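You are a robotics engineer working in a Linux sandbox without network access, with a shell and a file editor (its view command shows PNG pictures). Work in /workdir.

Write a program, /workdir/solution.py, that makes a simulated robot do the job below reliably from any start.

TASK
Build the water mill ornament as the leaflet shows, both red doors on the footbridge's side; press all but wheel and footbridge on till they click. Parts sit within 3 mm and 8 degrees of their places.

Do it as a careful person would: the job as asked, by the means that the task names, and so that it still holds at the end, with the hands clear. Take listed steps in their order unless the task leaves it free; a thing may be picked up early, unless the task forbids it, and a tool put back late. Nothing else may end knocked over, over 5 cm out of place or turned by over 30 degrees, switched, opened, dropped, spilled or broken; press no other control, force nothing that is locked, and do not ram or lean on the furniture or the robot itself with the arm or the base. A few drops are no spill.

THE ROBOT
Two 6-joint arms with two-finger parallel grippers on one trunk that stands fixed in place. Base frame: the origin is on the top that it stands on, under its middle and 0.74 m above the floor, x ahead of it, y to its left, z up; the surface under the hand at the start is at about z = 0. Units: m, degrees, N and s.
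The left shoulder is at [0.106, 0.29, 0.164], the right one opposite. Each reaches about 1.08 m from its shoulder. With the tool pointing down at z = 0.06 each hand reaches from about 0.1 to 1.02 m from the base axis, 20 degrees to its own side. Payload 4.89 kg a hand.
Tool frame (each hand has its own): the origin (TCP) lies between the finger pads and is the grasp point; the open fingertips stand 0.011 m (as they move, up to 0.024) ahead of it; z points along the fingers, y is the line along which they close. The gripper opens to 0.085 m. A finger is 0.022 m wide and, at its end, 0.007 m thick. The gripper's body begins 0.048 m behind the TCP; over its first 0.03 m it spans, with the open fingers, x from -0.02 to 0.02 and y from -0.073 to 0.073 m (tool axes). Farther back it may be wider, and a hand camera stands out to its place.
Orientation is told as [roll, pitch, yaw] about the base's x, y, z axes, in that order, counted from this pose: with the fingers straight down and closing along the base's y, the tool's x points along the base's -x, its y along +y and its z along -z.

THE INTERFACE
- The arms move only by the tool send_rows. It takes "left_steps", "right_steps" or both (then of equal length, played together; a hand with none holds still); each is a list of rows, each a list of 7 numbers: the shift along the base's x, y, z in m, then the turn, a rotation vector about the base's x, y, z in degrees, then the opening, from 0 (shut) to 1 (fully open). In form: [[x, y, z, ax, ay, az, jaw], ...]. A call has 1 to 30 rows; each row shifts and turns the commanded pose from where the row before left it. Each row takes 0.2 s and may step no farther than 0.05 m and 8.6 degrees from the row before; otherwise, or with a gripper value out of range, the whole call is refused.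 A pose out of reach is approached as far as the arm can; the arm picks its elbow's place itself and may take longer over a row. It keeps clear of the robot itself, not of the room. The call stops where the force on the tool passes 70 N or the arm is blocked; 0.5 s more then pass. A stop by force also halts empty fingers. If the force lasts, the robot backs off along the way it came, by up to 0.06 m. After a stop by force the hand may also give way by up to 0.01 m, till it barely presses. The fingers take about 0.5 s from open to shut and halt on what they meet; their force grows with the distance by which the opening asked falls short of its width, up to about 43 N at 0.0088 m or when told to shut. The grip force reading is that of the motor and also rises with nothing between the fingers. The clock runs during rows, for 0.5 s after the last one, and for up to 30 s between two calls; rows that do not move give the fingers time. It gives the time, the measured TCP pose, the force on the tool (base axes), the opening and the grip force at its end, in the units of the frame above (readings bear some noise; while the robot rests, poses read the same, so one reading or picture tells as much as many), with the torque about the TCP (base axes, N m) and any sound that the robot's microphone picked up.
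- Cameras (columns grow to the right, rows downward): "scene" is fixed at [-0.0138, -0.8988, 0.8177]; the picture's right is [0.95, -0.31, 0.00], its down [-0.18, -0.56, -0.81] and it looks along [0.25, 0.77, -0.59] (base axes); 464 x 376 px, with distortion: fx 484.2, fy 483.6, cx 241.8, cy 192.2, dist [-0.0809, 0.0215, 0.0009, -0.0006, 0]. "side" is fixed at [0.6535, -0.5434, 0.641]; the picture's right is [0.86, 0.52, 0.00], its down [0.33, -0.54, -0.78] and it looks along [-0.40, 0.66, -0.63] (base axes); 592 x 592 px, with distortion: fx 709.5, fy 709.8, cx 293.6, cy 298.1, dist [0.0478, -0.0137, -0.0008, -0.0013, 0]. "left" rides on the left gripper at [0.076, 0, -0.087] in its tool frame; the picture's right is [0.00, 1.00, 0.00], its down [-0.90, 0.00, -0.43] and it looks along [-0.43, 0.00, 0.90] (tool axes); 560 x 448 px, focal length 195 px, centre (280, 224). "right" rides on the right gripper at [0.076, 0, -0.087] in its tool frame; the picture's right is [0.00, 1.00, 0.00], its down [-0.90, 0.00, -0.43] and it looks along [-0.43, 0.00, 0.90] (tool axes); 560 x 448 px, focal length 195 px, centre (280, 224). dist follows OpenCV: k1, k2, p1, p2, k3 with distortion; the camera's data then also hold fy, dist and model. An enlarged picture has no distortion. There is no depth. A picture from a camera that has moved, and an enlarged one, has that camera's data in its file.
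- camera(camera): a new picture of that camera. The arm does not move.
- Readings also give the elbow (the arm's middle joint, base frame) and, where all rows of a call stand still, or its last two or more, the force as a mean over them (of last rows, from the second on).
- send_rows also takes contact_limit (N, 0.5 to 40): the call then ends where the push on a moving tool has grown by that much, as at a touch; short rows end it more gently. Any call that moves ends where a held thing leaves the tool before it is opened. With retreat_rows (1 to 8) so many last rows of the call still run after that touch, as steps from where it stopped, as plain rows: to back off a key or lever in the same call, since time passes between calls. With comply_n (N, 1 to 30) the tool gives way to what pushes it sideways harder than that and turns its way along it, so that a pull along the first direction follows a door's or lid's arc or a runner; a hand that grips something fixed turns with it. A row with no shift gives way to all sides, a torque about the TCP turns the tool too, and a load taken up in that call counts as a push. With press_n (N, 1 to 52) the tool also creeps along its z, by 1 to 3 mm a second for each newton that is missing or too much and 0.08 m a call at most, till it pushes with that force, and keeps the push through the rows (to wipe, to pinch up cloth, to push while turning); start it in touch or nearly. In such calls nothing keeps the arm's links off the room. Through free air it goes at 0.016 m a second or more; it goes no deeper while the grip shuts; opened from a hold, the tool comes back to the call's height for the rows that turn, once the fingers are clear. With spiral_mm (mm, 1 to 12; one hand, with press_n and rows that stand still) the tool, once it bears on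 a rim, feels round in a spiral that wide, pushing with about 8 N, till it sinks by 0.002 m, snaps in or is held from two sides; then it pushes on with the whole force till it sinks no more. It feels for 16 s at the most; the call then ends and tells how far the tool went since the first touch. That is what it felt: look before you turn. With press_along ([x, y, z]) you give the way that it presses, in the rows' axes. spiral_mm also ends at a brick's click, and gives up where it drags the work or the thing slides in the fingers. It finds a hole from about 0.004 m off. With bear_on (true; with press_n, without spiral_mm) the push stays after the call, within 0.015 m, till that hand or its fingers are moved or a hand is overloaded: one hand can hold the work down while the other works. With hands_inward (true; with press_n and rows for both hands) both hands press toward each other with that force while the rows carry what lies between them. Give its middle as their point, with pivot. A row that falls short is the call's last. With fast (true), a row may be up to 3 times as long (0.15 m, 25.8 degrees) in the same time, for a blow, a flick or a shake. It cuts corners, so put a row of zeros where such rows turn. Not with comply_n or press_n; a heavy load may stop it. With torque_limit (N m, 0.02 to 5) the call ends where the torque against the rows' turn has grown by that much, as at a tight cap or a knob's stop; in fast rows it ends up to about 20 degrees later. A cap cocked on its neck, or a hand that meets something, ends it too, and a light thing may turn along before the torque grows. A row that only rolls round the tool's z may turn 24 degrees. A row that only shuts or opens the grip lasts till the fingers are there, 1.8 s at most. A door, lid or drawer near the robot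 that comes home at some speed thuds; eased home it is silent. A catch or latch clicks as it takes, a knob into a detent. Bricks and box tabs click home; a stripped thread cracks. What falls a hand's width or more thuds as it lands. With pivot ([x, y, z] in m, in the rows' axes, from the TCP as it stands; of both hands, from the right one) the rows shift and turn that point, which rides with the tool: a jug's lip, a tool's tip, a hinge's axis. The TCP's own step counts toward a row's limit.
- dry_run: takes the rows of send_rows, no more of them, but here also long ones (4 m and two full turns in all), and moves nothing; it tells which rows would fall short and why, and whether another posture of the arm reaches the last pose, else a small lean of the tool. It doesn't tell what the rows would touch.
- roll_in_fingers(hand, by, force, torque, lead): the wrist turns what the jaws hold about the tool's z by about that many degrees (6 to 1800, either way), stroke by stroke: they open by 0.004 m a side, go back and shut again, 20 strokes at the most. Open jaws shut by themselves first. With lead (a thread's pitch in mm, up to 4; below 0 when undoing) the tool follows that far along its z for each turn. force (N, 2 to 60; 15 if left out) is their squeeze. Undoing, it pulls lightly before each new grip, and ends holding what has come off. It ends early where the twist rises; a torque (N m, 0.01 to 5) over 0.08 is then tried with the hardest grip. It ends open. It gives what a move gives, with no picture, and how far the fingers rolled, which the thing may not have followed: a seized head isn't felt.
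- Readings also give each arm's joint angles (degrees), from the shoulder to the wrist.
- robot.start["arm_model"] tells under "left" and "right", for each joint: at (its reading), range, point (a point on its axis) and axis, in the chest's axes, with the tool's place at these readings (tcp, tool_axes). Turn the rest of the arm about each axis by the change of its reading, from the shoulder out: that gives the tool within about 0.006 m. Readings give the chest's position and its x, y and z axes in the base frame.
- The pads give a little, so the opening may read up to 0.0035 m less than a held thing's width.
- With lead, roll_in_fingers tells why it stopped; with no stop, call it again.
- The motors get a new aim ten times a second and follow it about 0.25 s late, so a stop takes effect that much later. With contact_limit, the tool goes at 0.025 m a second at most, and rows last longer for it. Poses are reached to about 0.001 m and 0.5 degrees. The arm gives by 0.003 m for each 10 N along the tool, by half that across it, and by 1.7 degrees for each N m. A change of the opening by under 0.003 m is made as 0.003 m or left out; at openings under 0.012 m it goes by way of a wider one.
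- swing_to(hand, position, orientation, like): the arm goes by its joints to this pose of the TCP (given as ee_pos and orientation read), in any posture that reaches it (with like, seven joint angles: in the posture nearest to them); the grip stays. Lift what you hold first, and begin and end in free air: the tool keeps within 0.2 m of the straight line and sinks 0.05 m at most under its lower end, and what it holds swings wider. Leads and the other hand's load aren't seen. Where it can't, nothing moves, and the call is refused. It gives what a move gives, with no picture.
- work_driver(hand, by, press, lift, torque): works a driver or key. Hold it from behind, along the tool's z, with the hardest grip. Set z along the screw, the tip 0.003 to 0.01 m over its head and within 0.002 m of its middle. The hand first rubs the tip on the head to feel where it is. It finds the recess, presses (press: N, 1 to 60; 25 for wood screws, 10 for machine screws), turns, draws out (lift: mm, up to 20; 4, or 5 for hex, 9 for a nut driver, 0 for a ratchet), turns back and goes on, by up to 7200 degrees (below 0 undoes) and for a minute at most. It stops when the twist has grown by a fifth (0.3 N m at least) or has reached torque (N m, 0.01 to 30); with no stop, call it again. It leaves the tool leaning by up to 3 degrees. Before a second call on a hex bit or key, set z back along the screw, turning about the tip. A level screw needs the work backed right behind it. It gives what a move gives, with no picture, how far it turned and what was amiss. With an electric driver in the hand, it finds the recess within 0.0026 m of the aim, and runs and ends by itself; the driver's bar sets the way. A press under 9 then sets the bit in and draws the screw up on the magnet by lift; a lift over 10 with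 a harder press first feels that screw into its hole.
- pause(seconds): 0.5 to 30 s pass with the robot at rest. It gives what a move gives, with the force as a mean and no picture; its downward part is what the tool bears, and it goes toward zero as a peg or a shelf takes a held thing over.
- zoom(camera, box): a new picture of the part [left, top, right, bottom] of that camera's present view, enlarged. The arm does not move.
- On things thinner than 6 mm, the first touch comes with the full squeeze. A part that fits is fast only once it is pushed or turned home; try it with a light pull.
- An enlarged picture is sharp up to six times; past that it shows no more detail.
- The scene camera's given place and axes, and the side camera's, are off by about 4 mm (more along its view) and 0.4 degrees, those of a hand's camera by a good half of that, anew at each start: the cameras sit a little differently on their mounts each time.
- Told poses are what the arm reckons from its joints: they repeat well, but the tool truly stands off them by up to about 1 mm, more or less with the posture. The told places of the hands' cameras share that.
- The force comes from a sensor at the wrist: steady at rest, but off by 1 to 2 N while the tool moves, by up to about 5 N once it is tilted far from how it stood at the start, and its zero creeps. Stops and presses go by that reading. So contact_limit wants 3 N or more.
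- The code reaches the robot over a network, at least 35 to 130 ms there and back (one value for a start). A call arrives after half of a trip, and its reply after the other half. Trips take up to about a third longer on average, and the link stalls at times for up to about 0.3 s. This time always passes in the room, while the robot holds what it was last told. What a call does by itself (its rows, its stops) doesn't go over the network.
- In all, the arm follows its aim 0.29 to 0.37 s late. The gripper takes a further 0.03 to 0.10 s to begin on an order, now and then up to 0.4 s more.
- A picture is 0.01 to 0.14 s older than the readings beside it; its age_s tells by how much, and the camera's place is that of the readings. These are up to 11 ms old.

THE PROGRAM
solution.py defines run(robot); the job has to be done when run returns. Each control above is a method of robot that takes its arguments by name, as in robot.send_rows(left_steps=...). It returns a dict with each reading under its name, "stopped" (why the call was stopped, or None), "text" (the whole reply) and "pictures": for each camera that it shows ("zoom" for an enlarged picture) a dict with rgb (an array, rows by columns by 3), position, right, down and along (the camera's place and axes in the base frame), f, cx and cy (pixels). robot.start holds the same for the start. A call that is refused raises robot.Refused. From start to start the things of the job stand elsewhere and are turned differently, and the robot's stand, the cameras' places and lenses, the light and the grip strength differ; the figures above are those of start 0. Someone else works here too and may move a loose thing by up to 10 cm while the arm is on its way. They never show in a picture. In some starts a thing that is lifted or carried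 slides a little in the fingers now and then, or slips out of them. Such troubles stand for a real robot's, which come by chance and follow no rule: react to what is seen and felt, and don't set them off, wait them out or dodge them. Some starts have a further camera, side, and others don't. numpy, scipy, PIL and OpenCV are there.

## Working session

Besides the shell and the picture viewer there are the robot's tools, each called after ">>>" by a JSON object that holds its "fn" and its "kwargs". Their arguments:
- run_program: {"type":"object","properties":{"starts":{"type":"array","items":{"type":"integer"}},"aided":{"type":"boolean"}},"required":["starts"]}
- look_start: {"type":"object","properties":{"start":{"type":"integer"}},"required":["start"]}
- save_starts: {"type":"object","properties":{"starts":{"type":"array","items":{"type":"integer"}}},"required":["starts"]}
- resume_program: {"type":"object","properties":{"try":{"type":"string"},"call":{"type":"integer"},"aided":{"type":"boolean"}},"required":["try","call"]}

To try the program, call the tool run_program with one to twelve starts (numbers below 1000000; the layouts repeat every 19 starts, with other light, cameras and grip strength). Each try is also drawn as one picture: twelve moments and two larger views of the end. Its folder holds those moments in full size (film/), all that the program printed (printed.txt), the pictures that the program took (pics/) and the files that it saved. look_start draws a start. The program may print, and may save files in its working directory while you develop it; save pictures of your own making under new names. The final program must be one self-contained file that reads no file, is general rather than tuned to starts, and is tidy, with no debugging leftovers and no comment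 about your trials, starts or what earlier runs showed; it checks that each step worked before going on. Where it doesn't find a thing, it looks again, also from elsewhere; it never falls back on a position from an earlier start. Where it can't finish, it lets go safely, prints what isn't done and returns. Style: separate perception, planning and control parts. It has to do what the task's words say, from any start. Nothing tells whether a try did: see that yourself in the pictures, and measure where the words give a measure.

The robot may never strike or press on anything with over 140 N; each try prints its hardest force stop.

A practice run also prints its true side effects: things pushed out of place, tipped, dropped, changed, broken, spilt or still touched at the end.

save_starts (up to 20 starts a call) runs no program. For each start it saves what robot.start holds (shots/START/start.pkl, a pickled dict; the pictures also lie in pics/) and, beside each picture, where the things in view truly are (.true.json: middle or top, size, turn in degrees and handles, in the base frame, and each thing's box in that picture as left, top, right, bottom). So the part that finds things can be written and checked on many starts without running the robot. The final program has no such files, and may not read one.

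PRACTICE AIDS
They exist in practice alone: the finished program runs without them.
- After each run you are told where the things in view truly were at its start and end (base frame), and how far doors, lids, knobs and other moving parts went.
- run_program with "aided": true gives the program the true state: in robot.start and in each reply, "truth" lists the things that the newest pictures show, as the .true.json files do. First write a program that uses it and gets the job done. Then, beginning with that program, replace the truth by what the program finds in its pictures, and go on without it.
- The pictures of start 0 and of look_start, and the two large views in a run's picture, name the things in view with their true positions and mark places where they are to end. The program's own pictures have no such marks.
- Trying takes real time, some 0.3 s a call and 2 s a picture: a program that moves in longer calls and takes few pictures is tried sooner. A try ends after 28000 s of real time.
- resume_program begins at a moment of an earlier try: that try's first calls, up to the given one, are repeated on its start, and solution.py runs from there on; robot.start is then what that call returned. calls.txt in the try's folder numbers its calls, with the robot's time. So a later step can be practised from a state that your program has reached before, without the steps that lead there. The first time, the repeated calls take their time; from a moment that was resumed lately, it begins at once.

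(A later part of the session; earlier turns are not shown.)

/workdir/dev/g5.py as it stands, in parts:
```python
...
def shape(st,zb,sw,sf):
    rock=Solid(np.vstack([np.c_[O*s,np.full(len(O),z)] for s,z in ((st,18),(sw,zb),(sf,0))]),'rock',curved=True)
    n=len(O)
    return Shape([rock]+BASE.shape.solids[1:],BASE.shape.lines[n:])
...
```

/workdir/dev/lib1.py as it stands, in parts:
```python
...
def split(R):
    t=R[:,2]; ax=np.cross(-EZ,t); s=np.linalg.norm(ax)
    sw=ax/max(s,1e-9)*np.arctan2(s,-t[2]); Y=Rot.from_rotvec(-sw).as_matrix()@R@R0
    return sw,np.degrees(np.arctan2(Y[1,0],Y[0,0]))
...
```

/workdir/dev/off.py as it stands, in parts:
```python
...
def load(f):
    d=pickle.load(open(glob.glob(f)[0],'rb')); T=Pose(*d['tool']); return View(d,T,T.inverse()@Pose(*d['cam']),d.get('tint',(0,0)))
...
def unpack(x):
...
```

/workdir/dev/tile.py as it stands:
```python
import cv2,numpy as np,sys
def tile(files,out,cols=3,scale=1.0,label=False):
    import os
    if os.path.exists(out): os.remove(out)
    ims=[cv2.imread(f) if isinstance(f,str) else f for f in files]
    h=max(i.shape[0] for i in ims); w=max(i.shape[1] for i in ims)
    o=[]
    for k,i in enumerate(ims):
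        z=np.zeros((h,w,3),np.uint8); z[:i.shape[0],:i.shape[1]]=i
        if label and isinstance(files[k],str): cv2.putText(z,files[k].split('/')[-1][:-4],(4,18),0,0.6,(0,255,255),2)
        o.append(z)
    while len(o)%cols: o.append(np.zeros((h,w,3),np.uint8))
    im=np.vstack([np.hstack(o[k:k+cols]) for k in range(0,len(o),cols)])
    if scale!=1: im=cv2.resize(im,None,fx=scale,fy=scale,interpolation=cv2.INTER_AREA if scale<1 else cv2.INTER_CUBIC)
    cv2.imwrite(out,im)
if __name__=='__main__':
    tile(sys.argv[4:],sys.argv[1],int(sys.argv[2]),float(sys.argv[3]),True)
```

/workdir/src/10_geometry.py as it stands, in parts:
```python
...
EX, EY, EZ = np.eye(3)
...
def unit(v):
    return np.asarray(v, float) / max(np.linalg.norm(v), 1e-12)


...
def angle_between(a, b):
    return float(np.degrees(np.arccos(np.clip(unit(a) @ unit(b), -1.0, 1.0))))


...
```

View /workdir/runs/040_start100/film.png

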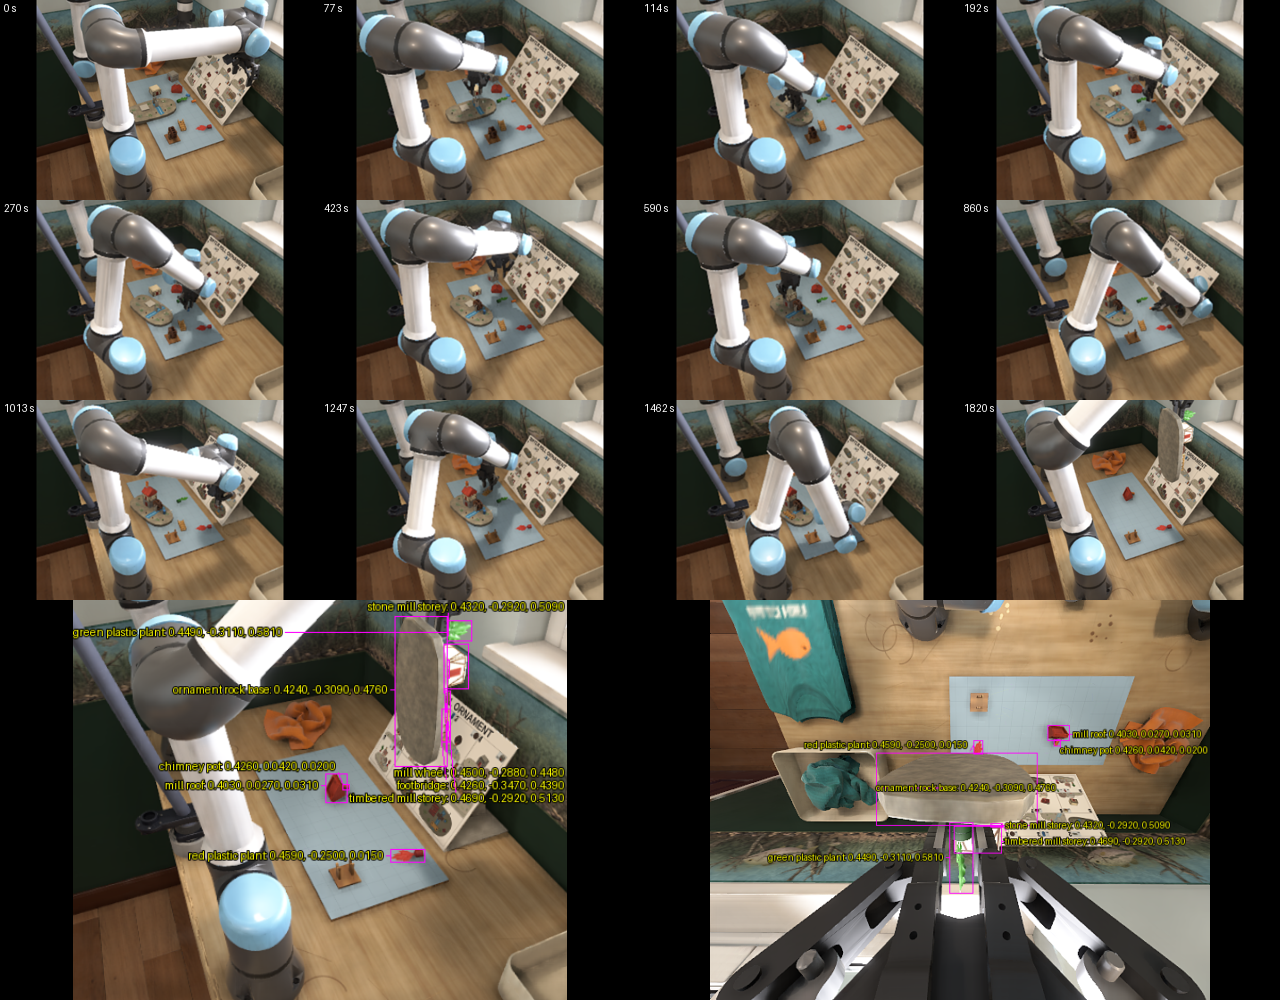

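```bash
cd /workdir; L(){ grep -v "feel False\|revise  \|trim" runs/$1/log.txt | cut -c1-190; }; L 040_start100 | awk '/PRESS chimney/{f=1} /MOVE green/{f=0} f'; echo; L 040_start104 | awk '/MOVE chimney/{f=1} /MOVE footb/{f=0} f'
```

```text
482/964 PRESS chimney pot 5 4 misfit [1.75 0.39]
483/969    shut 0.0 29.2 F [-0.5 -0.5  0.4]
485/972 #69 pinpoint chimney pot d[0.3 0.1 0.0|-0.0 0.0 -0.0] sh0.35 ag0.85 T-err[-0.7 -0.4 -0.3] tilt0 yaw155.0 0.1s
489/982    feel True off [-0.19  0.2   3.02] F [-0.3 -0.7  1.1] 0.001
491/985    ! ['heard: snap']
492/987    press (8, 12, 16, 21, 27, 35, 45, 52)  n2 d[-0.3 0.0 -1.2|0.0 0.0 0.0] F [-0.7 -0.7  3.3]
504/1002 #72 identify base n2 [275.9 -40.6 9.0|0.0 0.0 -69.6] sure=True d[-0.5 0.4 -0.0|0.1 -0.0 -0.3] sh0.27 ag0.51 T-err[ 2.9  1.4 -0. ] tilt0 yaw-70.0 1.3s
510/1013 #73 identify footbridge n2 [372.3 -197.0 9.0|-0.0 0.0 -100.3] sure=True d[-0.6 -0.6 -1.1|1.0 -1.1 179.7] sh0.09 ag0.66 T-err[-0.7  0.  -0.8] tilt0 yaw79.0 1.8s
510/1013 MOVE footbridge right cost 1.6 lean 0/0 w26 gap5.0 tip [-0.   0.  15.6] to [248.1 -86.2 27.0|0.0 0.0 -69.6]
515/1027 #74 pinpoint footbridge d[0.3 0.1 0.0|-0.0 0.0 0.0] sh0.44 ag0.81 T-err[-0.4  0.2 -0.8] tilt0 yaw79.0 0.1s
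519/1036    shut 0.026 40.7 F [-0.6 -0.4  0.5]
522/1046    ! ['stopped in row 14 (right hand): the held thing left the tool; the commanded pose is now the measured one']
523/1049 SETBACK the footbridge slipped from the fingers @ hover < insert < carry_out < g < make_move
528/1053 #76 revise footbridge:[269.6 -76.2 44.4|176.5 -1.1 -72.0] T-err[-0.8 -0.5 -1.8] tilt180 yaw108.0 0.9s
532/1061 #77 identify base n2 [275.8 -40.9 9.3|-0.3 0.2 -69.4] sure=True d[-0.2 -0.3 0.3|0.1 0.3 0.2] sh0.24 ag0.50 T-err[2.9 1.1 0.3] tilt0 yaw-70.0 1.4s
538/1070 #78 identify footbridge n2 [269.3 -76.3 45.4|-180.0 0.1 -72.6] sure=True d[-0.3 -0.1 1.1|2.1 -3.0 -0.6] sh0.13 ag0.74 T-err[-0.7 -0.3 -0.8] tilt180 yaw108.0 6.4s
538/1070    plan 11.3s
538/1070 MOVE footbridge right cost 7.0 lean 30/60 w64 gap5.0 tip [ 0.    3.95 10.36] to [413.5 62.7 21.9|90.0 0.0 -150.0]
543/1100 #79 pinpoint footbridge d[0.0 0.2 0.0|0.0 -0.0 0.7] sh0.45 ag0.87 T-err[-0.6 -0.1 -0.8] tilt180 yaw108.0 0.1s
547/1110    shut 0.064 41.0 F [-0.5  0.3  0.4]
549/1119    ! ['heard: pop']
552/1123 #80 place_in_hand footbridge d[0.0 0.0 0.0|0.0 0.0 0.0] sh0.16 ag0.58 T-err[-0.9  0.5  1.1] tilt90 yaw30.0 0.2s
559/1134    feel True off [-0.07 -0.07  3.83] F [ 0.6  0.5 -1.2] 0.001
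570/1155 #81 identify footbridge n2 [413.1 62.4 21.9|90.0 -0.0 -149.7] sure=True d[-0.4 -0.3 -0.0|-0.0 -0.0 0.3] sh0.18 ag0.54 T-err[-0.5  0.4 -0.1] tilt90 yaw30.0 5.9s
570/1155 MOVE footbridge right cost 7.5 lean 30/60 w64 gap5.0 tip [ 0.   -4.29 11.34] to [408.9 70.7 9.0|0.0 0.0 -150.0]
575/1173 #82 pinpoint footbridge d[0.4 0.1 0.0|-0.0 0.0 0.4] sh0.39 ag0.33 T-err[-0.2  0.4 -0.1] tilt90 yaw30.0 0.1s
579/1182    shut 0.064 40.7 F [-1.1 -0.8  1. ]
583/1191 #83 place_in_hand footbridge d[0.0 0.0 0.0|0.0 0.0 0.0] sh0.42 ag0.69 T-err[-0.5 -0.3  0.1] tilt1 yaw30.0 0.2s
590/1201    feel True off [0.56 0.06 5.06] F [ 0.8  0.1 -0.8] 0.001
601/1223 #84 identify footbridge n2 [409.4 70.5 9.0|-0.0 0.0 -149.6] sure=True d[0.4 -0.2 0.0|0.0 -0.0 0.4] sh0.11 ag0.64 T-err[-0.6 -0.5 -0.8] tilt0 yaw30.0 1.6s
601/1223 MOVE footbridge right cost 1.7 lean 0/0 w26 gap5.0 tip [-0.   0.  15.6] to [248.3 -86.6 27.0|0.0 0.0 -69.4]
608/1242 #85 pinpoint footbridge d[0.5 -0.3 0.0|-0.0 0.0 0.0] sh0.41 ag0.79 T-err[-0.1 -0.8 -0.8] tilt0 yaw30.0 0.1s
612/1251    shut 0.026 40.5 F [-1.   0.6  1.2]
618/1273 #86 place_in_hand footbridge d[0.0 0.0 0.0|0.0 0.0 0.0] sh0.28 ag0.68 T-err[-0.1 -0.7 -0.3] tilt0 yaw111.0 0.1s
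619/1273 #87 pinpoint base d[-0.1 0.5 -0.0|-0.0 0.0 0.1] sh0.32 ag0.54 T-err[ 2.7  1.6 -0. ] tilt0 yaw-70.0 0.1s
626/1285    feel True off [0.53 0.29 3.02] F [-0.8 -0.2  1.2] 0.001
636/1302 #88 identify footbridge n2 [248.2 -85.7 27.0|0.0 -0.0 110.6] sure=True d[-0.0 0.5 -0.0|0.0 -0.0 179.8] sh0.08 ag0.77 T-err[-0.8 -0.7 -0.8] tilt0 yaw110.0 1.6s
636/1302    seated True d[-0.0 0.5 -0.0|0.0 -0.0 179.8]
636/1302    seated True d[-0.0 0.5 -0.0|0.0 -0.0 179.8]
645/1314 #91 identify base n2 [276.0 -40.8 9.0|-0.0 -0.0 -69.6] sure=True d[0.2 -0.3 -0.0|-0.0 -0.0 -0.3] sh0.23 ag0.49 T-err[ 3.   1.3 -0. ] tilt0 yaw-70.0 1.3s
651/1326 #92 identify green plant n2 [424.2 -33.1 20.8|97.9 5.4 106.6] sure=True d[0.5 -0.5 -0.9|-8.9 -3.9 -1.9] sh0.17 ag0.77 T-err[ 0.2 -1.   0.4] tilt97 yaw110.0 5.6s

427/875 MOVE chimney pot left cost 6.6 lean 43/45 w15 gap5.0 tip [ 0.   -1.71 10.39] to [444.5 -27.9 9.0|0.0 0.0 -150.0]
432/892 #67 pinpoint chimney pot d[0.1 0.4 0.0|-0.0 0.0 -0.7] sh0.53 ag0.73 T-err[0.4 0.3 0.2] tilt88 yaw162.0 0.0s
436/901    shut 0.0143 45.8 F [0.7 2.8 1.5]
441/918 #68 place_in_hand chimney pot d[0.0 0.0 0.0|0.0 0.0 0.0] sh0.53 ag0.60 T-err[ 0.7 -0.6  1.3] tilt1 yaw106.0 0.1s
447/928    feel True off [-0.37  0.22  4.09] F [1.2 1.2 1.5] 0.001
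458/953 #69 identify chimney pot n2 [443.6 -27.3 9.0|0.0 -0.0 -173.9] sure=True d[-0.9 0.6 0.0|-0.1 0.0 -23.9] sh0.39 ag0.79 T-err[ 0.6 -0.3  0. ] tilt0 yaw106.0 0.6s
458/953 MOVE chimney pot left cost 1.6 lean 0/0 w15 gap5.0 tip [ 0. -0.  5.] to [265.2 15.6 136.0|0.0 0.0 37.0]
463/966 #70 pinpoint chimney pot d[-0.0 0.1 0.0|0.0 0.0 0.0] sh0.47 ag0.72 T-err[ 0.6 -0.2  0. ] tilt0 yaw106.0 0.1s
467/975    shut 0.0148 45.7 F [0.5 0.4 0.8]
471/982 #71 place_in_hand chimney pot d[0.6 -0.8 2.5|3.2 2.0 0.1] sh0.22 ag0.23 T-err[-2.8  3.9  6.2] tilt0 yaw111.0 0.1s
472/982 #72 pinpoint base d[-0.1 -0.7 0.0|-0.0 -0.0 -0.1] sh0.38 ag0.63 T-err[ 4.4 -0.3  0. ] tilt0 yaw-83.0 0.1s
475/987    feel True off [0.27 0.31 3.22] F [0.1 0.2 1.4] 
479/990 #73 place_in_hand chimney pot d[1.4 -1.8 -1.7|-1.2 -1.0 0.3] sh0.25 ag0.21 T-err[-2.4  2.6  2.8] tilt3 yaw112.0 0.1s
480/990 #74 pinpoint base d[0.1 -0.1 -0.0|-0.0 -0.0 0.1] sh0.41 ag0.60 T-err[ 4.5 -0.4 -0. ] tilt0 yaw-83.0 0.1s
484/996    feel True off [ 0.13  0.19 13.77] F [ 0.5 -0.2  1.1] 0.001
493/1009    press (5, 6, 6, 7, 7, 9, 12, 16)  n8 d[-0.3 0.6 0.2|0.3 0.1 0.0] F [0.3 0.4 1.2]
494/1027    ! ['the left tool went since the first touch: [0.0029, -0.0005, 0.0014]', 'heard: pop']
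495/1028    press [8] {'spiral_mm': 2.5} n1 d[3.2 0.8 1.2|-0.1 -0.2 -0.1] F [-0.3  0.4  2.2]
499/1031 #75 place_in_hand chimney pot d[0.0 0.0 0.0|0.0 0.0 0.0] sh0.23 ag0.36 T-err[-1.7  2.9  3.7] tilt1 yaw112.0 0.2s
500/1031 #76 pinpoint base d[-0.0 -0.3 0.0|-0.0 0.0 -0.1] sh0.39 ag0.62 T-err[ 4.5 -0.8  0. ] tilt0 yaw-83.0 0.1s
503/1036    feel True off [0.28 0.13 2.47] F [0.7 0.5 1.5] 
503/1036 SETBACK the chimney pot does not go onto its seat @ insert < carry_out < g < make_move < build_in
504/1036 #77 place_in_hand chimney pot d[0.0 0.0 0.0|0.0 0.0 0.0] sh0.22 ag0.37 T-err[-2.6  2.7  4. ] tilt0 yaw111.0 0.1s
506/1042    ! ['stopped in row 16 (left hand): the held thing left the tool; the commanded pose is now the measured one']
506/1042 SETBACK the left hand did not get there: stopped in row 16 (left hand): the held thing left the tool; the commanded pose is now the measured one @ move < travel < hover < set_down <
511/1046 #79 revise chimney pot:[386.4 -20.8 17.4|92.1 7.9 26.9] T-err[1.4 0.4 1. ] tilt87 yaw35.0 0.6s
515/1052 #80 identify base n2 [253.4 -34.4 9.0|-0.0 0.0 -83.0] sure=True d[0.3 0.9 -0.0|0.0 0.0 -0.0] sh0.28 ag0.68 T-err[ 4.8  0.1 -0. ] tilt0 yaw-83.0 1.3s
519/1059 #81 identify chimney pot n2 [395.5 -40.4 15.7|87.8 7.5 -153.7] sure=True d[9.1 -19.6 -1.7|-3.6 5.8 -179.9] sh0.19 ag0.81 T-err[0.6 0.4 0.1] tilt87 yaw35.0 4.0s
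519/1059 MOVE chimney pot left cost 7.0 lean 28/60 w15 gap5.0 tip [ 0.    0.22 11.38] to [404.4 -46.2 9.0|0.0 0.0 150.0]
524/1076 #82 pinpoint chimney pot d[-0.1 -1.2 0.0|0.0 0.0 -0.0] sh0.47 ag0.69 T-err[ 0.5 -0.8  0.1] tilt87 yaw35.0 0.1s
528/1084    shut 0.0148 45.5 F [0.6 1.3 1.5]
533/1097 #83 place_in_hand chimney pot d[0.6 0.7 2.5|-0.9 -0.0 -0.0] sh0.54 ag0.33 T-err[-0.1 -0.5  2.4] tilt1 yaw-138.0 0.1s
540/1107    feel True off [ 0.93 -0.39  5.13] F [0.2 3.1 1.8] 0.001
549/1124 #84 identify chimney pot n2 [404.4 -46.2 9.0|0.0 0.0 112.6] sure=True d[-0.0 -0.0 -0.0|-0.0 0.0 -37.4] sh0.21 ag0.73 T-err[ 0.4 -0.2 -0. ] tilt0 yaw-137.0 0.7s
549/1124 MOVE chimney pot left cost 1.6 lean 0/0 w15 gap5.0 tip [ 0. -0.  5.] to [265.5 15.4 136.0|0.0 0.0 -23.0]
555/1140 #85 pinpoint chimney pot d[0.2 -0.5 0.0|0.0 -0.0 0.0] sh0.47 ag0.79 T-err[ 0.6 -0.8 -0. ] tilt0 yaw-137.0 0.1s
559/1149    shut 0.0143 46.3 F [0.3 0.3 1.9]
563/1155 #86 place_in_hand chimney pot d[0.0 0.0 0.0|0.0 0.0 0.0] sh0.26 ag0.49 T-err[-0.3 -0.2  0.4] tilt0 yaw-123.0 0.2s
564/1155 #87 pinpoint base d[-0.7 -0.8 -0.0|-0.0 -0.0 -0.2] sh0.25 ag0.57 T-err[ 4.2 -0.7 -0. ] tilt0 yaw-83.0 0.1s
571/1165    feel True off [ 0.51 -0.32 11.09] F [ 0.  -0.2  1.6] 0.001
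577/1174    press (5, 6, 6, 7, 7, 9, 12, 16)  n5 d[-0.2 0.3 -5.2|0.0 0.0 0.0] F [0.2 0.  2.4]
581/1177 #88 place_in_hand chimney pot d[0.0 0.0 0.0|0.0 0.0 0.0] sh0.25 ag0.43 T-err[ 0.1 -0.4 -0.3] tilt0 yaw-124.0 0.1s
582/1177 #89 pinpoint base d[0.3 -0.2 0.0|-0.0 -0.0 0.4] sh0.28 ag0.55 T-err[ 4.5 -0.9  0. ] tilt0 yaw-83.0 0.1s
589/1187    feel True off [-0.38  0.12  5.88] F [0.8 0.4 1.7] 0.001
591/1190    press (5, 6, 6, 7, 7, 9, 12, 16)  n1 d[0.2 0.0 0.0|0.0 0.0 0.0] F [0.6 0.4 1.8]
592/1192    ! ['the left tool went since the first touch: [-0.0005, 0.0004, -0.0007]', 'heard: snap', 'stopped in row 4 (left hand): it sank and bears again, or is held from two sides; the c
593/1193    press [8] {'spiral_mm': 2.5} n1 d[-0.3 0.1 -1.3|0.0 0.1 -0.0] F [0.8 0.7 3.4]
602/1209 #90 identify chimney pot n2 [264.9 14.3 137.7|-0.6 -0.4 -19.0] sure=True d[-0.1 -0.2 1.7|-0.7 -0.1 3.7] sh0.25 ag0.81 T-err[ 0.8 -0.6 -0.3] tilt0 yaw-123.0 3.4s
602/1209    seated True d[-0.1 -0.2 1.7|-0.7 0.3 63.7]
602/1209    seated True d[-0.1 -0.2 1.7|-0.7 0.3 63.7]
602/1209 PRESS chimney pot 5 4 misfit [1.68 0.7 ]
603/1214    shut 0.0 37.4 F [1.1 0.1 0.8]
605/1217 #91 pinpoint chimney pot d[-0.1 0.5 0.0|0.0 0.0 -0.0] sh0.41 ag0.85 T-err[ 0.8 -0.1 -0.3] tilt0 yaw-123.0 0.1s
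609/1227    feel True off [-0.43 -0.14  3.95] F [ 0.3 -0.7  1.9] 0.001
616/1237    ! ['heard: pop', 'stopped in row 4 (left hand): the force on the tool passed its limit at 70 N (the readings are from after the stop); the commanded pose is now the measured one'
617/1239    ! ['heard: snap']
618/1240    press (8, 12, 16, 21, 27, 35, 45, 52)  n8 d[-1.5 5.1 -0.4|-0.0 0.1 -0.1] F [ 0.9 -0.5  5. ]
619/1245 PRESS roof 5 4 misfit [0. 0.]
620/1246    shut 0.0 36.9 F [0.1 0.2 0.3]
622/1250 #92 pinpoint roof d[-0.1 -0.5 0.0|-0.0 -0.0 0.1] sh0.26 ag0.90 T-err[-0.1 -1.  -1. ] tilt0 yaw-82.0 0.1s
626/1259    feel True off [0.1  0.03 5.62] F [1.4 0.4 2.9] 0.001
631/1266    ! ['heard: snap, pop']
632/1268    ! ['heard: snap']
633/1269    press (8, 12, 16, 21, 27, 35, 45, 52)  n6 d[7.5 1.5 -4.1|0.5 0.2 0.0] F [ 1.  -0.3  4.1]
643/1284 #95 identify base n2 [253.2 -34.9 9.0|-0.0 0.0 -83.1] sure=True d[0.1 0.5 0.0|0.0 0.0 -0.3] sh0.26 ag0.68 T-err[4.6 0.6 0. ] tilt0 yaw-83.0 1.3s
649/1295 #96 identify footbridge n2 [426.8 -257.5 9.0|0.0 -0.0 11.4] sure=True d[0.2 -1.0 -0.9|-1.2 0.2 -0.1] sh0.35 ag0.73 T-err[-0.2 -0.5 -0.8] tilt0 yaw11.0 1.3s
```

```bash
cd /workdir; for r in runs/040_*; do echo $r; grep "PRESS\|press (8" $r/log.txt | sed 's/press (8, 12, 16, 21, 27, 35, 45, 52) //' | awk '/PRESS/{printf "%s", " "$3" "; next} {print $2,$3,$4,$5,$6,$7}' | tr '\n' ';' | cut -c1-900; echo; done; grep -h "press (5" runs/040_*/log.txt | cut -c1-120
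```

```text
runs/040_start100
 air n3 d[-0.2 0.1 -1.1|0.0 -0.0 -0.5]; stone n4 d[-0.8 -0.7 -1.0|-0.3 0.5 0.5]; timbered n6 d[-0.6 -0.3 -1.1|0.1 0.4 -0.0]; roof n4 d[0.2 0.0 -1.1|0.0 0.0 0.0]; chimney n2 d[-0.3 0.0 -1.2|0.0 0.0 0.0]; green n6 d[0.4 -2.3 -14.5|-1.2 0.4 0.3];

runs/040_start104
 air n3 d[-0.1 0.3 -1.3|-0.0 -0.0 0.1]; stone n6 d[-1.2 1.8 -1.3|0.2 0.2 0.0]; timbered n6 d[-1.2 1.3 -1.2|0.1 0.0 -0.1]; roof n4 d[-0.2 1.0 -1.0|-0.2 -0.1 0.5]; chimney n8 d[-1.5 5.1 -0.4|-0.0 0.1 -0.1]; roof n6 d[7.5 1.5 -4.1|0.5 0.2 0.0]; green n4 d[-1.1 1.3 -0.9|0.0 -0.1 0.0]; red n5 d[-0.4 -0.2 -1.4|0.3 -0.3 -0.0];

runs/040_start105
 air n3 d[-0.7 -0.8 -1.6|-0.3 -0.2 0.0]; stone n6 d[-0.3 0.7 -0.9|0.1 0.2 -0.0]; timbered n4 d[-0.5 0.4 -1.3|-0.0 -0.1 0.0]; roof n5 d[-0.3 0.9 -1.2|-0.1 0.0 0.0]; chimney n3 d[-0.4 0.4 -1.0|-0.0 -0.1 0.0]; green  green n6 d[0.0 -0.9 -1.8|0.2 0.1 -0.1]; red n4 d[0.3 0.2 -1.7|0.1 -0.1 -0.0];

runs/040_start106
 air n3 d[-0.5 0.1 -0.9|-0.5 0.2 -0.5]; stone n4 d[-1.0 -1.5 -1.4|0.2 0.2 0.4]; timbered n6 d[-0.9 -0.8 -1.0|-0.5 0.3 0.0]; roof n4 d[-0.8 3.9 -1.5|-0.0 0.3 -0.1]; chimney n2 d[-0.1 0.1 -1.1|-0.0 0.0 0.1]; green n6 d[-1.2 -0.1 -1.7|0.3 0.1 -0.6]; red n5 d[-0.8 -0.2 -1.4|-0.2 0.1 0.0];

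runs/040_start107
 air n3 d[-1.3 -0.3 -1.2|-0.4 0.1 -0.0]; stone n4 d[-0.6 0.6 -1.1|0.2 0.1 0.0]; timbered n5 d[-0.6 0.3 -1.3|0.2 0.2 -0.1]; roof n6 d[-1.1 1.2 -1.3|0.0 0.3 -0.0]; chimney n2 d[-0.2 0.3 -1.2|0.0 0.0 0.0]; green n5 d[-0.1 -0.2 -1.3|-0.4 0.5 0.0]; red n5 d[-0.3 -0.7 -1.6|0.1 -0.1 -0.0];

runs/040_start108
 air n3 d[-0.3 0.2 -1.3|0.0 0.0 0.0]; stone n6 d[-0.8 1.4 -1.3|0.1 0.2 0.1]; timbered n6 d[-0.5 1.6 -1.1|0.3 0.2 -0.0]; roof n4 d[-2.7 -2.8 -1.4|-0.1 -0.2 0.4]; green  green n6 d[-1.2 1.1 -2.0|-0.1 0.1 -0.0]; red n6 d[-0.7 0.8 -0.9|-0.1 -0.2 -0.3];

runs/040_start111
 air n3 d[-0.5 0.3 -1.1|0.0 0.0 0.0]; stone n6 d[-0.8 -0.8 -1.0|-0.4 0.2 0.0]; timbered n6 d[-0.6 -1.0 -1.1|-0.1 0.3 0.1]; roof n5 d[-0.4 -0.5 -1.3|-0.3 -0.0 0.0];

runs/040_start112
 air n3 d[0.3 -0.2 -1.2|0.0 0.0 0.0]; stone n4 d[-0.8 0.4 -1.2|0.0 0.0 0.0]; timbered n6 d[-0.5 0.9 -1.2|0.3 0.2 -0.1]; roof n5 d[-0.5 0.7 -1.3|-0.1 -0.1 -0.0]; chimney n2 d[-0.2 -0.4 -1.1|0.0 0.0 0.0]; green  green  green  green  green  green  green n6 d[-0.4 -0.4 -1.6|-0.3 0.1 0.1]; red n5 d[0.1 0.2 -1.5|0.2 0.6 -0.5];

runs/040_start117
 air n3 d[-0.8 -0.5 -1.1|0.0 0.0 0.0]; stone n4 d[-0.9 -0.3 -1.0|-0.5 -0.2 0.0]; timbered n6 d[-0.4 -0.7 -1.1|-0.1 0.5 0.1]; roof n4 d[0.1 -0.5 -1.3|0.0 0.0 0.0];

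runs/040_start118
 air n3 d[-0.2 0.0 -1.2|0.0 0.0 0.0]; stone n5 d[-0.5 0.6 -1.2|0.1 0.2 -0.0]; timbered n6 d[-1.1 0.5 -1.3|0.3 0.4 0.0]; roof n5 d[-0.9 0.9 -1.4|0.0 0.0 0.0]; chimney n2 d[-0.4 0.0 -1.3|-0.0 -0.1 0.0]; green n6 d[0.3 -0.5 -1.1|-0.7 0.4 0.0]; red n5 d[-0.3 -0.9 -1.3|0.1 -0.1 0.5];

293/594    press (5, 6, 6, 7, 7, 9, 12, 16)  n1 d[0.0 -0.2 -1.7|-0.1 -0.0 -0.1] F [-0.8  0.   0.2]
493/1009    press (5, 6, 6, 7, 7, 9, 12, 16)  n8 d[-0.3 0.6 0.2|0.3 0.1 0.0] F [0.3 0.4 1.2]
577/1174    press (5, 6, 6, 7, 7, 9, 12, 16)  n5 d[-0.2 0.3 -5.2|0.0 0.0 0.0] F [0.2 0.  2.4]
591/1190    press (5, 6, 6, 7, 7, 9, 12, 16)  n1 d[0.2 0.0 0.0|0.0 0.0 0.0] F [0.6 0.4 1.8]
712/1431    press (5, 6, 6, 7, 7, 9, 12, 16)  n2 d[0.2 -0.8 -6.8|0.2 -0.1 -0.0] F [0.  1.4 2.8]
269/567    press (5, 6, 6, 7, 7, 9, 12, 16)  n2 d[-0.5 -0.2 -2.9|-0.1 -0.0 0.0] F [-0.2  0.2  2.4]
691/1379    press (5, 6, 6, 7, 7, 9, 12, 16)  n3 d[-0.1 -0.4 -7.3|-0.0 0.1 -0.0] F [-0.4 -0.1  1.6]
815/1634    press (5, 6, 6, 7, 7, 9, 12, 16)  n3 d[-0.1 -0.7 -7.0|-0.1 0.5 -0.0] F [-0.5  0.4  3.1]
685/1374    press (5, 6, 6, 7, 7, 9, 12, 16)  n1 d[-0.1 -0.2 -6.6|0.4 -0.3 0.4] F [-1.2  1.5  2.7]
820/1644    press (5, 6, 6, 7, 7, 9, 12, 16)  n2 d[0.3 0.1 -6.9|0.0 -0.4 -0.3] F [-0.8  1.6  3.5]
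127/276    press (5, 6, 6, 7, 7, 9, 12, 16)  n2 d[-0.6 0.8 -6.0|0.0 0.0 0.0] F [ 0.1 -0.2  3.2]
420/877    press (5, 6, 6, 7, 7, 9, 12, 16)  n5 d[-0.3 0.7 -6.2|-0.1 0.0 -0.0] F [-0.7  0.4  0.9]
526/1084    press (5, 6, 6, 7, 7, 9, 12, 16)  n5 d[-0.6 0.5 -5.6|0.0 0.0 0.0] F [-0.4 -1.   0.5]
729/1517    press (5, 6, 6, 7, 7, 9, 12, 16)  n2 d[0.1 0.1 -6.8|-0.0 0.1 -0.0] F [-0.9  1.1  1.5]
```

```bash
cd /workdir; L(){ grep -v "feel False\|trim" runs/$1/log.txt | cut -c1-210; }; L 040_start111 | awk '/MOVE chimney/{f=1} f' | head -32; echo; L 040_start117 | awk '/MOVE footbr/{f=1} f' | sed -n 10,50p
```

```text
386/743 MOVE chimney pot right cost 1.2 lean 2/2 w15 gap5.0 tip [ 0.   2.  11.5] to [414.8 -46.1 15.8|-87.8 0.0 -22.5]
392/762 #61 pinpoint chimney pot d[0.1 -0.1 0.0|0.0 0.0 -0.3] sh0.44 ag0.82 T-err[ 0.1 -0.6  0.2] tilt88 yaw93.0 0.1s
396/771    shut 0.0149 36.4 F [ 0.5 -0.5  0.6]
402/791 #62 place_in_hand chimney pot d[0.0 0.0 0.0|0.0 0.0 0.0] sh0.48 ag0.47 T-err[-0.2  0.2  0.4] tilt89 yaw162.0 0.1s
409/801    feel True off [ 0.03 -0.46  3.17] F [0.6 0.3 0.4] 0.001
420/820 #63 identify chimney pot n2 [413.5 -46.7 15.8|87.8 7.5 156.4] sure=True d[-1.2 -0.6 -0.1|67.2 158.7 6.4] sh0.39 ag0.84 T-err[-1.1 -0.6  0.2] tilt88 yaw163.0 4.3s
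420/820 MOVE chimney pot right cost 8.9 lean 50/37 w15 gap5.0 tip [ 0.   -4.9  11.31] to [419.0 -35.9 9.0|0.0 0.0 -30.0]
427/839 #64 pinpoint chimney pot d[-0.1 -1.1 0.0|0.0 -0.0 0.1] sh0.42 ag0.58 T-err[-1.2 -1.7  0.2] tilt88 yaw163.0 0.1s
431/848    shut 0.0149 36.7 F [-1.5 -0.9  4.4]
435/855 #65 place_in_hand chimney pot d[0.2 0.3 3.0|1.1 -0.8 0.0] sh0.66 ag0.74 T-err[-0.2 -0.   1.7] tilt0 yaw-137.0 0.1s
435/855 SETBACK the chimney pot sits badly in the fingers @ lower < set_down < carry_out < g < make_move
436/855 #66 place_in_hand chimney pot d[0.0 0.0 0.0|0.0 0.0 0.0] sh0.66 ag0.73 T-err[-0.2 -0.   1.7] tilt0 yaw-137.0 0.1s
436/855 SETBACK nowhere to put the chimney pot down @ way_down < g < empty < take_step < build
437/855 #67 place_in_hand chimney pot d[0.0 0.0 0.0|0.0 0.0 0.0] sh0.66 ag0.74 T-err[-0.2 -0.   1.7] tilt0 yaw-137.0 0.1s
437/855 SETBACK nowhere to put the chimney pot down @ way_down < g < empty < take_step < build
438/855 #68 place_in_hand chimney pot d[0.0 0.0 0.0|0.0 0.0 0.0] sh0.66 ag0.74 T-err[-0.2 -0.   1.7] tilt0 yaw-137.0 0.1s
438/855 SETBACK nowhere to put the chimney pot down @ way_down < g < empty < take_step < build
439/855 #69 place_in_hand chimney pot d[0.0 0.0 0.0|0.0 0.0 0.0] sh0.66 ag0.74 T-err[-0.2 -0.   1.7] tilt0 yaw-137.0 0.1s
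439/855 SETBACK nowhere to put the chimney pot down @ way_down < g < empty < take_step < build
440/855 #70 place_in_hand chimney pot d[0.0 0.0 0.0|0.0 0.0 0.0] sh0.66 ag0.74 T-err[-0.2 -0.   1.7] tilt0 yaw-137.0 0.1s
440/855 SETBACK nowhere to put the chimney pot down @ way_down < g < empty < take_step < build
441/855 #71 place_in_hand chimney pot d[0.0 0.0 0.0|0.0 0.0 0.0] sh0.67 ag0.74 T-err[-0.2 -0.   1.7] tilt0 yaw-137.0 0.1s
441/855 SETBACK nowhere to put the chimney pot down @ way_down < g < empty < take_step < build
442/855 #72 place_in_hand chimney pot d[0.0 0.0 0.0|0.0 0.0 0.0] sh0.65 ag0.74 T-err[-0.2 -0.   1.7] tilt0 yaw-137.0 0.1s
442/855 SETBACK nowhere to put the chimney pot down @ way_down < g < empty < take_step < build
443/855 #73 place_in_hand chimney pot d[0.0 0.0 0.0|0.0 0.0 0.0] sh0.66 ag0.73 T-err[-0.2 -0.   1.7] tilt0 yaw-137.0 0.1s
443/855 SETBACK nowhere to put the chimney pot down @ way_down < g < empty < take_step < build
444/855 #74 place_in_hand chimney pot d[0.0 0.0 0.0|0.0 0.0 0.0] sh0.66 ag0.74 T-err[-0.2 -0.   1.7] tilt0 yaw-137.0 0.1s
444/855 SETBACK nowhere to put the chimney pot down @ way_down < g < empty < take_step < build
446/864    feel True off [ 0.6  0.1 37.8] F [ 3.8  0.5 -0.7] 
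452/881 END cpu 129

483/992 #71 revise  0.1s
483/992 #72 revise  0.2s
487/998 #73 identify base n2 [213.8 -33.6 9.0|0.0 -0.0 -74.0] sure=True d[0.8 0.0 -0.0|-0.0 -0.0 -0.4] sh0.36 ag0.64 T-err[ 4.8  1.3 -0. ] tilt0 yaw-74.0 1.3s
493/1013 #74 identify green plant n2 [426.5 18.0 23.0|106.5 -17.1 123.3] sure=True d[-1.4 0.4 0.9|3.6 9.5 -3.3] sh0.56 ag0.82 T-err[0.7 0.7 0.5] tilt106 yaw124.0 1.0s
493/1013    plan 3.5s
493/1013 MOVE green plant right cost 1.4 lean 8/10 w19 gap5.0 tip [-0.89 -2.79  9.39] to [367.5 16.9 20.7|97.9 -7.4 141.5]
499/1031 #75 pinpoint green plant d[-0.1 -0.8 -0.0|0.0 -0.0 0.2] sh0.62 ag0.79 T-err[0.5 0.  0.5] tilt106 yaw124.0 0.0s
503/1040    shut 0.0184 41.2 F [-0.1 -0.5  0.9]
507/1045 #76 place_in_hand green plant d[0.0 0.0 0.0|0.0 0.0 0.0] sh0.15 ag0.70 T-err[-0.4 -0.2  1. ] tilt98 yaw141.0 0.1s
515/1058    feel True off [ 0.45 -0.14  3.77] F [-0.2 -0.9  1.2] 0.001
526/1080 #77 identify green plant n2 [368.7 18.1 20.7|97.9 6.4 143.0] sure=True d[1.2 1.3 0.0|-8.5 -11.0 1.5] sh0.43 ag0.78 T-err[ 1.1 -0.1  0.3] tilt98 yaw145.0 1.2s
526/1080    plan 3.3s
533/1092 #78 revise  0.1s
546/1124 #79 mount_from_base d[-1.1 -1.1 0.1|-0.2 -0.0 0.2] [213.2 -34.2 9.0|0.0 -0.1 -74.2] True 0.8s
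546/1124 #80 revise  0.2s
546/1124    plan 3.1s
546/1124 MOVE green plant left cost 7.9 lean 45/53 w19 gap5.0 tip [ 0.15 -1.31 10.51] to [390.0 47.6 9.0|0.0 0.0 0.0]
551/1142 #81 pinpoint green plant d[-0.3 -0.1 -0.0|0.0 -0.0 1.2] sh0.52 ag0.79 T-err[0.1 0.2 0.3] tilt98 yaw145.0 0.0s
555/1151    shut 0.0187 41.7 F [-0.4  0.9  1.1]
561/1174 #82 place_in_hand green plant d[0.0 0.0 0.0|0.0 0.0 0.0] sh0.22 ag0.69 T-err[0.5 0.1 0.5] tilt1 yaw-1.0 0.2s
566/1182    feel True off [-0.06  0.19  3.6 ] F [-0.4  1.5  0.4] 0.001
575/1200 #83 identify green plant n2 [389.7 47.9 9.0|0.0 -0.0 4.7] sure=True d[-0.4 0.2 0.0|0.0 -0.0 4.7] sh0.25 ag0.67 T-err[ 0.2 -0.1  0. ] tilt0 yaw-2.0 1.0s
575/1200    plan 3.7s
575/1200 MOVE green plant left cost 6.2 lean 0/0 w19 gap5.0 tip [ 4. -0. 12.] to [187.3 64.5 26.8|0.0 -0.1 -65.7]
581/1222 #84 pinpoint green plant d[0.4 0.0 -0.0|-0.0 0.0 0.0] sh0.52 ag0.74 T-err[ 0.5 -0.1  0. ] tilt0 yaw-2.0 0.1s
585/1231    shut 0.0187 41.7 F [ 0.6  0.5 -0.2]
591/1250 #85 place_in_hand green plant d[-1.4 4.7 -10.2|7.3 2.7 -0.2] sh0.07 ag-0.79 T-err[  0.9  -0.1 -10.5] tilt0 yaw-73.0 0.0s
592/1250 #86 pinpoint base d[0.2 0.1 0.0|0.0 0.0 0.3] sh0.34 ag0.42 T-err[4.4 0.8 0. ] tilt0 yaw-74.0 0.1s
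599/1263    feel True off [ 0.95 -0.24  1.95] F [ 0.4  0.9 -0.2] 0.001
610/1291 #87 identify green plant n2 None sure=False None  T[0.234, 0.048, 0.035] 4.3s
610/1291 SETBACK the green plant is not as it seemed @ inspect < is_seated < build_in < take_step < build
615/1299 #88 revise  0.1s
615/1299 #89 revise green plant:[257.3 62.4 -26.7|11.3 13.0 -14.6] T-err[ 30.2   4.7 -24.6] tilt93 yaw93.0 9.5s
619/1314 #90 identify base n2 [213.4 -33.6 9.0|0.0 0.1 -74.1] sure=True d[-0.0 0.5 -0.0|0.1 -0.0 -0.2] sh0.33 ag0.58 T-err[ 4.4  1.3 -0. ] tilt0 yaw-74.0 1.2s
625/1326 #91 identify green plant n2 [255.0 29.5 -0.8|15.5 -35.9 -86.5] sure=True d[-2.3 -32.9 25.9|-37.2 -36.5 -66.4] sh0.24 ag0.77 T-err[ 9.3  2.4 -5.1] tilt93 yaw93.0 4.9s
625/1326 SETBACK no way to take the green plant @ make_room < next_move < g < <lambda> < make_move
630/1348 #92 revise  0.1s
630/1348 #93 revise  0.2s
634/1355 #94 identify base n2 [213.4 -33.7 9.0|0.0 0.0 -74.2] sure=True d[0.0 -0.1 -0.0|0.0 -0.0 -0.0] sh0.27 ag0.62 T-err[ 4.4  1.2 -0. ] tilt0 yaw-74.0 1.2s
640/1365 #95 identify green plant n2 [194.2 46.1 38.7|-98.3 -19.3 -84.5] sure=True d[-60.8 16.7 39.5|2.8 101.4 -51.4] sh0.28 ag0.88 T-err[-1.1 -0.5 -1.4] tilt93 yaw93.0 4.9s
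640/1365    plan 52.0s
```

```bash
cd /workdir/dev && cat > q17.py <<'E'
from off import *
TN={'stone storey':'stone mill storey','timbered storey':'timbered mill storey','roof':'mill roof','wheel':'mill wheel','green plant':'green plastic plant','red plant':'red plastic plant'}
rows=[]
for f in sorted(glob.glob('/workdir/runs/0[12456]*/r*_place_in_hand.pkl')):
    d=pickle.load(open(f,'rb')); a=d['args'][1]
    if len(a)<4 or not d['truth']: continue
    part=unpack(a[0]); grip=unpack(a[1]); held=unpack(a[2]); tool=unpack(a[3][1]['tool']); res=unpack(d['result'])
    t=[x for x in d['truth'] if x['name']==TN.get(part.name,part.name)]
    if not t or grip.tool is None or res is None: continue
    t=t[0]; P=tool@held
    closing=tool.R[:,1]; across=unit(np.cross(closing,EZ)); up=np.cross(across,closing); A=np.c_[across,closing,up]
    e=(np.array(t['centre'])-P(part.shape.middle))@A*1000; g=((tool@res)(part.shape.middle)-P(part.shape.middle))@A*1000
    rows.append((f.split('/')[-2],int(f.split('/')[-1][1:4]),part.name,e,g,t['tilt']-angle_between(P.R[:,2],EZ),angle_between(tool.R[:,2],-EZ),tool.R[:,2]@A))
print(len(rows))
for r in rows:
    if np.linalg.norm(r[3])>2.2 or np.linalg.norm(r[4])>0.1: print(r[0],r[1],r[2][:8],'true',r[3].round(1),'est',r[4].round(1),'dtilt %.0f lean %.0f'%(r[5],r[6]),r[7].round(1))
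E
OMP_NUM_THREADS=1 timeout 550 python3 q17.py
```

```text
368
022_start1 43 roof true [ 0.3 -0.6 -9.4] est [-0.1  0.  -9.1] dtilt -0 lean 0 [ 0.  0. -1.]
022_start1 49 chimney  true [-0.2 -0.1  0.3] est [-0.4  0.   1.7] dtilt 2 lean 44 [-0.7 -0.  -0.7]
022_start2 11 air ston true [-0.8 -0.4 -2.2] est [0. 0. 0.] dtilt 1 lean 53 [-0.8  0.  -0.6]
022_start2 70 green pl true [ 3.5 -0.6  4.4] est [0. 0. 0.] dtilt 1 lean 52 [-0.8 -0.  -0.6]
022_start2 93 red plan true [-1.7 -0.9 -5. ] est [0. 0. 0.] dtilt 1 lean 52 [-0.8 -0.  -0.6]
022_start6 22 wheel true [ 0.3 -0.3 -3.2] est [ 0.4  0.  -3.1] dtilt -0 lean 0 [-0.  0. -1.]
022_start6 37 timbered true [-0.4  0.5 -3.3] est [-0.4  0.3 -3. ] dtilt 1 lean 0 [ 0. -0. -1.]
022_start6 43 roof true [-0.   0.  -4.1] est [ 0.5  0.3 -3.8] dtilt 2 lean 0 [ 0. -0. -1.]
022_start6 56 chimney  true [ 0.6 -1.1 -1.9] est [-0.7  0.4 -0.3] dtilt 4 lean 45 [-0.7  0.  -0.7]
025_start1 16 air ston true [ 1.4  0.2 45.9] est [-0.3  0.1 -4.4] dtilt 2 lean 0 [-0.  0. -1.]
025_start1 26 air ston true [ 0.5  0.1 47. ] est [-0.4 -0.2 -4.2] dtilt 1 lean 0 [ 0.  0. -1.]
025_start1 28 air ston true [ 0.9  0.3 51.2] est [ -0.7   0.2 -13.6] dtilt -17 lean 0 [ 0.  0. -1.]
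025_start1 29 air ston true [31.1  0.6 56.8] est [0. 0. 0.] dtilt 28 lean 27 [-0.5  0.  -0.9]
025_start1 87 green pl true [-2.   0.3 -1.9] est [0. 0. 0.] dtilt 2 lean 53 [-0.8  0.  -0.6]
025_start1 100 red plan true [ 0.5  0.3 -0.1] est [ 0.2 -0.2 -2.7] dtilt 2 lean 53 [-0.8 -0.  -0.6]
025_start18 18 wheel true [-0.3  0.2 -4.8] est [ 0.7  0.  -5.7] dtilt -0 lean 1 [-0.  0. -1.]
025_start56 42 roof true [-0.5  0.1 -6.1] est [ 0.1  0.2 -7.6] dtilt 1 lean 0 [ 0.  0. -1.]
025_start56 113 red plan true [-7.   0.4 -0.1] est [-0.7  0.3 -4.1] dtilt 15 lean 15 [-0.3 -0.  -1. ]
025_start56 123 red plan true [-5.  -0.5  1.2] est [-0.7  0.1 -3.6] dtilt 9 lean 15 [-0.3  0.  -1. ]
025_start6 41 roof true [-0.3  0.5 -3.3] est [-0.1  0.2 -3.3] dtilt 1 lean 0 [-0.  0. -1.]
026_start107 19 wheel true [-0.3  0.3  0.1] est [-0.2 -0.  -0.2] dtilt -0 lean 0 [ 0. -0. -1.]
026_start110 66 chimney  true [ 0.1 -0.5  0.2] est [-0.6  0.1  0.6] dtilt -0 lean 45 [-0.7 -0.  -0.7]
040_start100 63 chimney  true [ 0.3 -0.6 -1.2] est [-1.   0.2  0.1] dtilt 2 lean 45 [-0.7  0.  -0.7]
040_start100 97 green pl true [ 0.1  0.5 -0.6] est [-1.5 -0.1 -4.9] dtilt 1 lean 60 [-0.9 -0.  -0.5]
040_start104 50 timbered true [-0.6 -0.2 -5.2] est [-0.6  0.1 -5. ] dtilt 1 lean 0 [ 0. -0. -1.]
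040_start104 71 chimney  true [ 6.6 -0.1 -3.7] est [ 1.7 -0.1  2.5] dtilt -0 lean 0 [ 0. -0. -1.]
040_start104 73 chimney  true [ 5.6  0.4 -4.5] est [ 2.   0.  -1.7] dtilt 3 lean 4 [ 0.1  0.  -1. ]
040_start104 75 chimney  true [ 3.4 -0.4 -3.7] est [0. 0. 0.] dtilt 1 lean 2 [ 0. -0. -1.]
040_start104 77 chimney  true [ 3.7  0.5 -4. ] est [0. 0. 0.] dtilt -0 lean 2 [ 0.  0. -1.]
040_start104 83 chimney  true [1.5 0.1 0.1] est [ 1.  -0.1  2.5] dtilt 1 lean 60 [-0.9  0.  -0.5]
040_start105 28 wheel true [-0.1 -0.5 -5.3] est [ 0.4 -0.  -6. ] dtilt -0 lean 1 [ 0. -0. -1.]
040_start105 48 timbered true [-0.5  0.2 -6.2] est [ 0.1 -0.2 -5.9] dtilt 2 lean 0 [ 0. -0. -1.]
040_start105 57 roof true [ 0.3 -0.7 -6.6] est [ 0.1 -0.1 -6.9] dtilt -0 lean 0 [-0.  0. -1.]
040_start106 9 air ston true [-0.6  0.1 -2.6] est [0. 0. 0.] dtilt 1 lean 45 [-0.7 -0.  -0.7]
040_start106 21 wheel true [ 0.9 -0.5  0.2] est [ 0.3 -0.1 -0.5] dtilt 1 lean 1 [-0.  0. -1.]
040_start106 63 chimney  true [ 0.  -0.1 -0.5] est [-0.4 -0.2  1.5] dtilt -0 lean 45 [-0.7  0.  -0.7]
040_start106 92 green pl true [-1.2  0.2  0.2] est [-0.7  0.1 -0.6] dtilt -6 lean 9 [ 0.1  0.  -1. ]
040_start106 109 red plan true [-1.6 -1.2 -2.5] est [0. 0. 0.] dtilt 1 lean 53 [-0.8 -0.  -0.6]
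040_start108 60 timbered true [ 0.1 -0.4 -6. ] est [-0.1  0.  -6.5] dtilt 2 lean 0 [-0. -0. -1.]
040_start111 65 chimney  true [-0.2  0.2  1.3] est [-0.1  0.1  3. ] dtilt -0 lean 37 [-0.6  0.  -0.8]
040_start112 25 wheel true [-0.7 -0.5 -2.4] est [ 0.  -0.1 -3. ] dtilt -0 lean 0 [ 0. -0. -1.]
040_start112 42 timbered true [ 0.5  0.1 -5. ] est [-0.2 -0.1 -5. ] dtilt 1 lean 0 [-0.  0. -1.]
040_start117 85 green pl true [ 0.1  0.5 -0.1] est [ -0.4  -0.2 -10.6] dtilt -0 lean 0 [ 0.  0. -1.]
040_start118 25 wheel true [ 0.2  0.2 -9.1] est [ 0.8 -0.3 -9.8] dtilt 1 lean 0 [ 0. -0. -1.]
040_start118 51 roof true [ 0.5  0.4 -6.3] est [-0.   0.1 -5.9] dtilt 3 lean 0 [ 0.  0. -1.]
040_start118 93 footbrid true [ 0.1  0.4 -2.9] est [-0.5 -0.  -2.8] dtilt 4 lean 15 [ 0.3 -0.  -1. ]
040_start118 113 red plan true [ 0.9 -0.9 -1.1] est [-0.2 -0.3 -4. ] dtilt 3 lean 53 [-0.8 -0.  -0.6]
```

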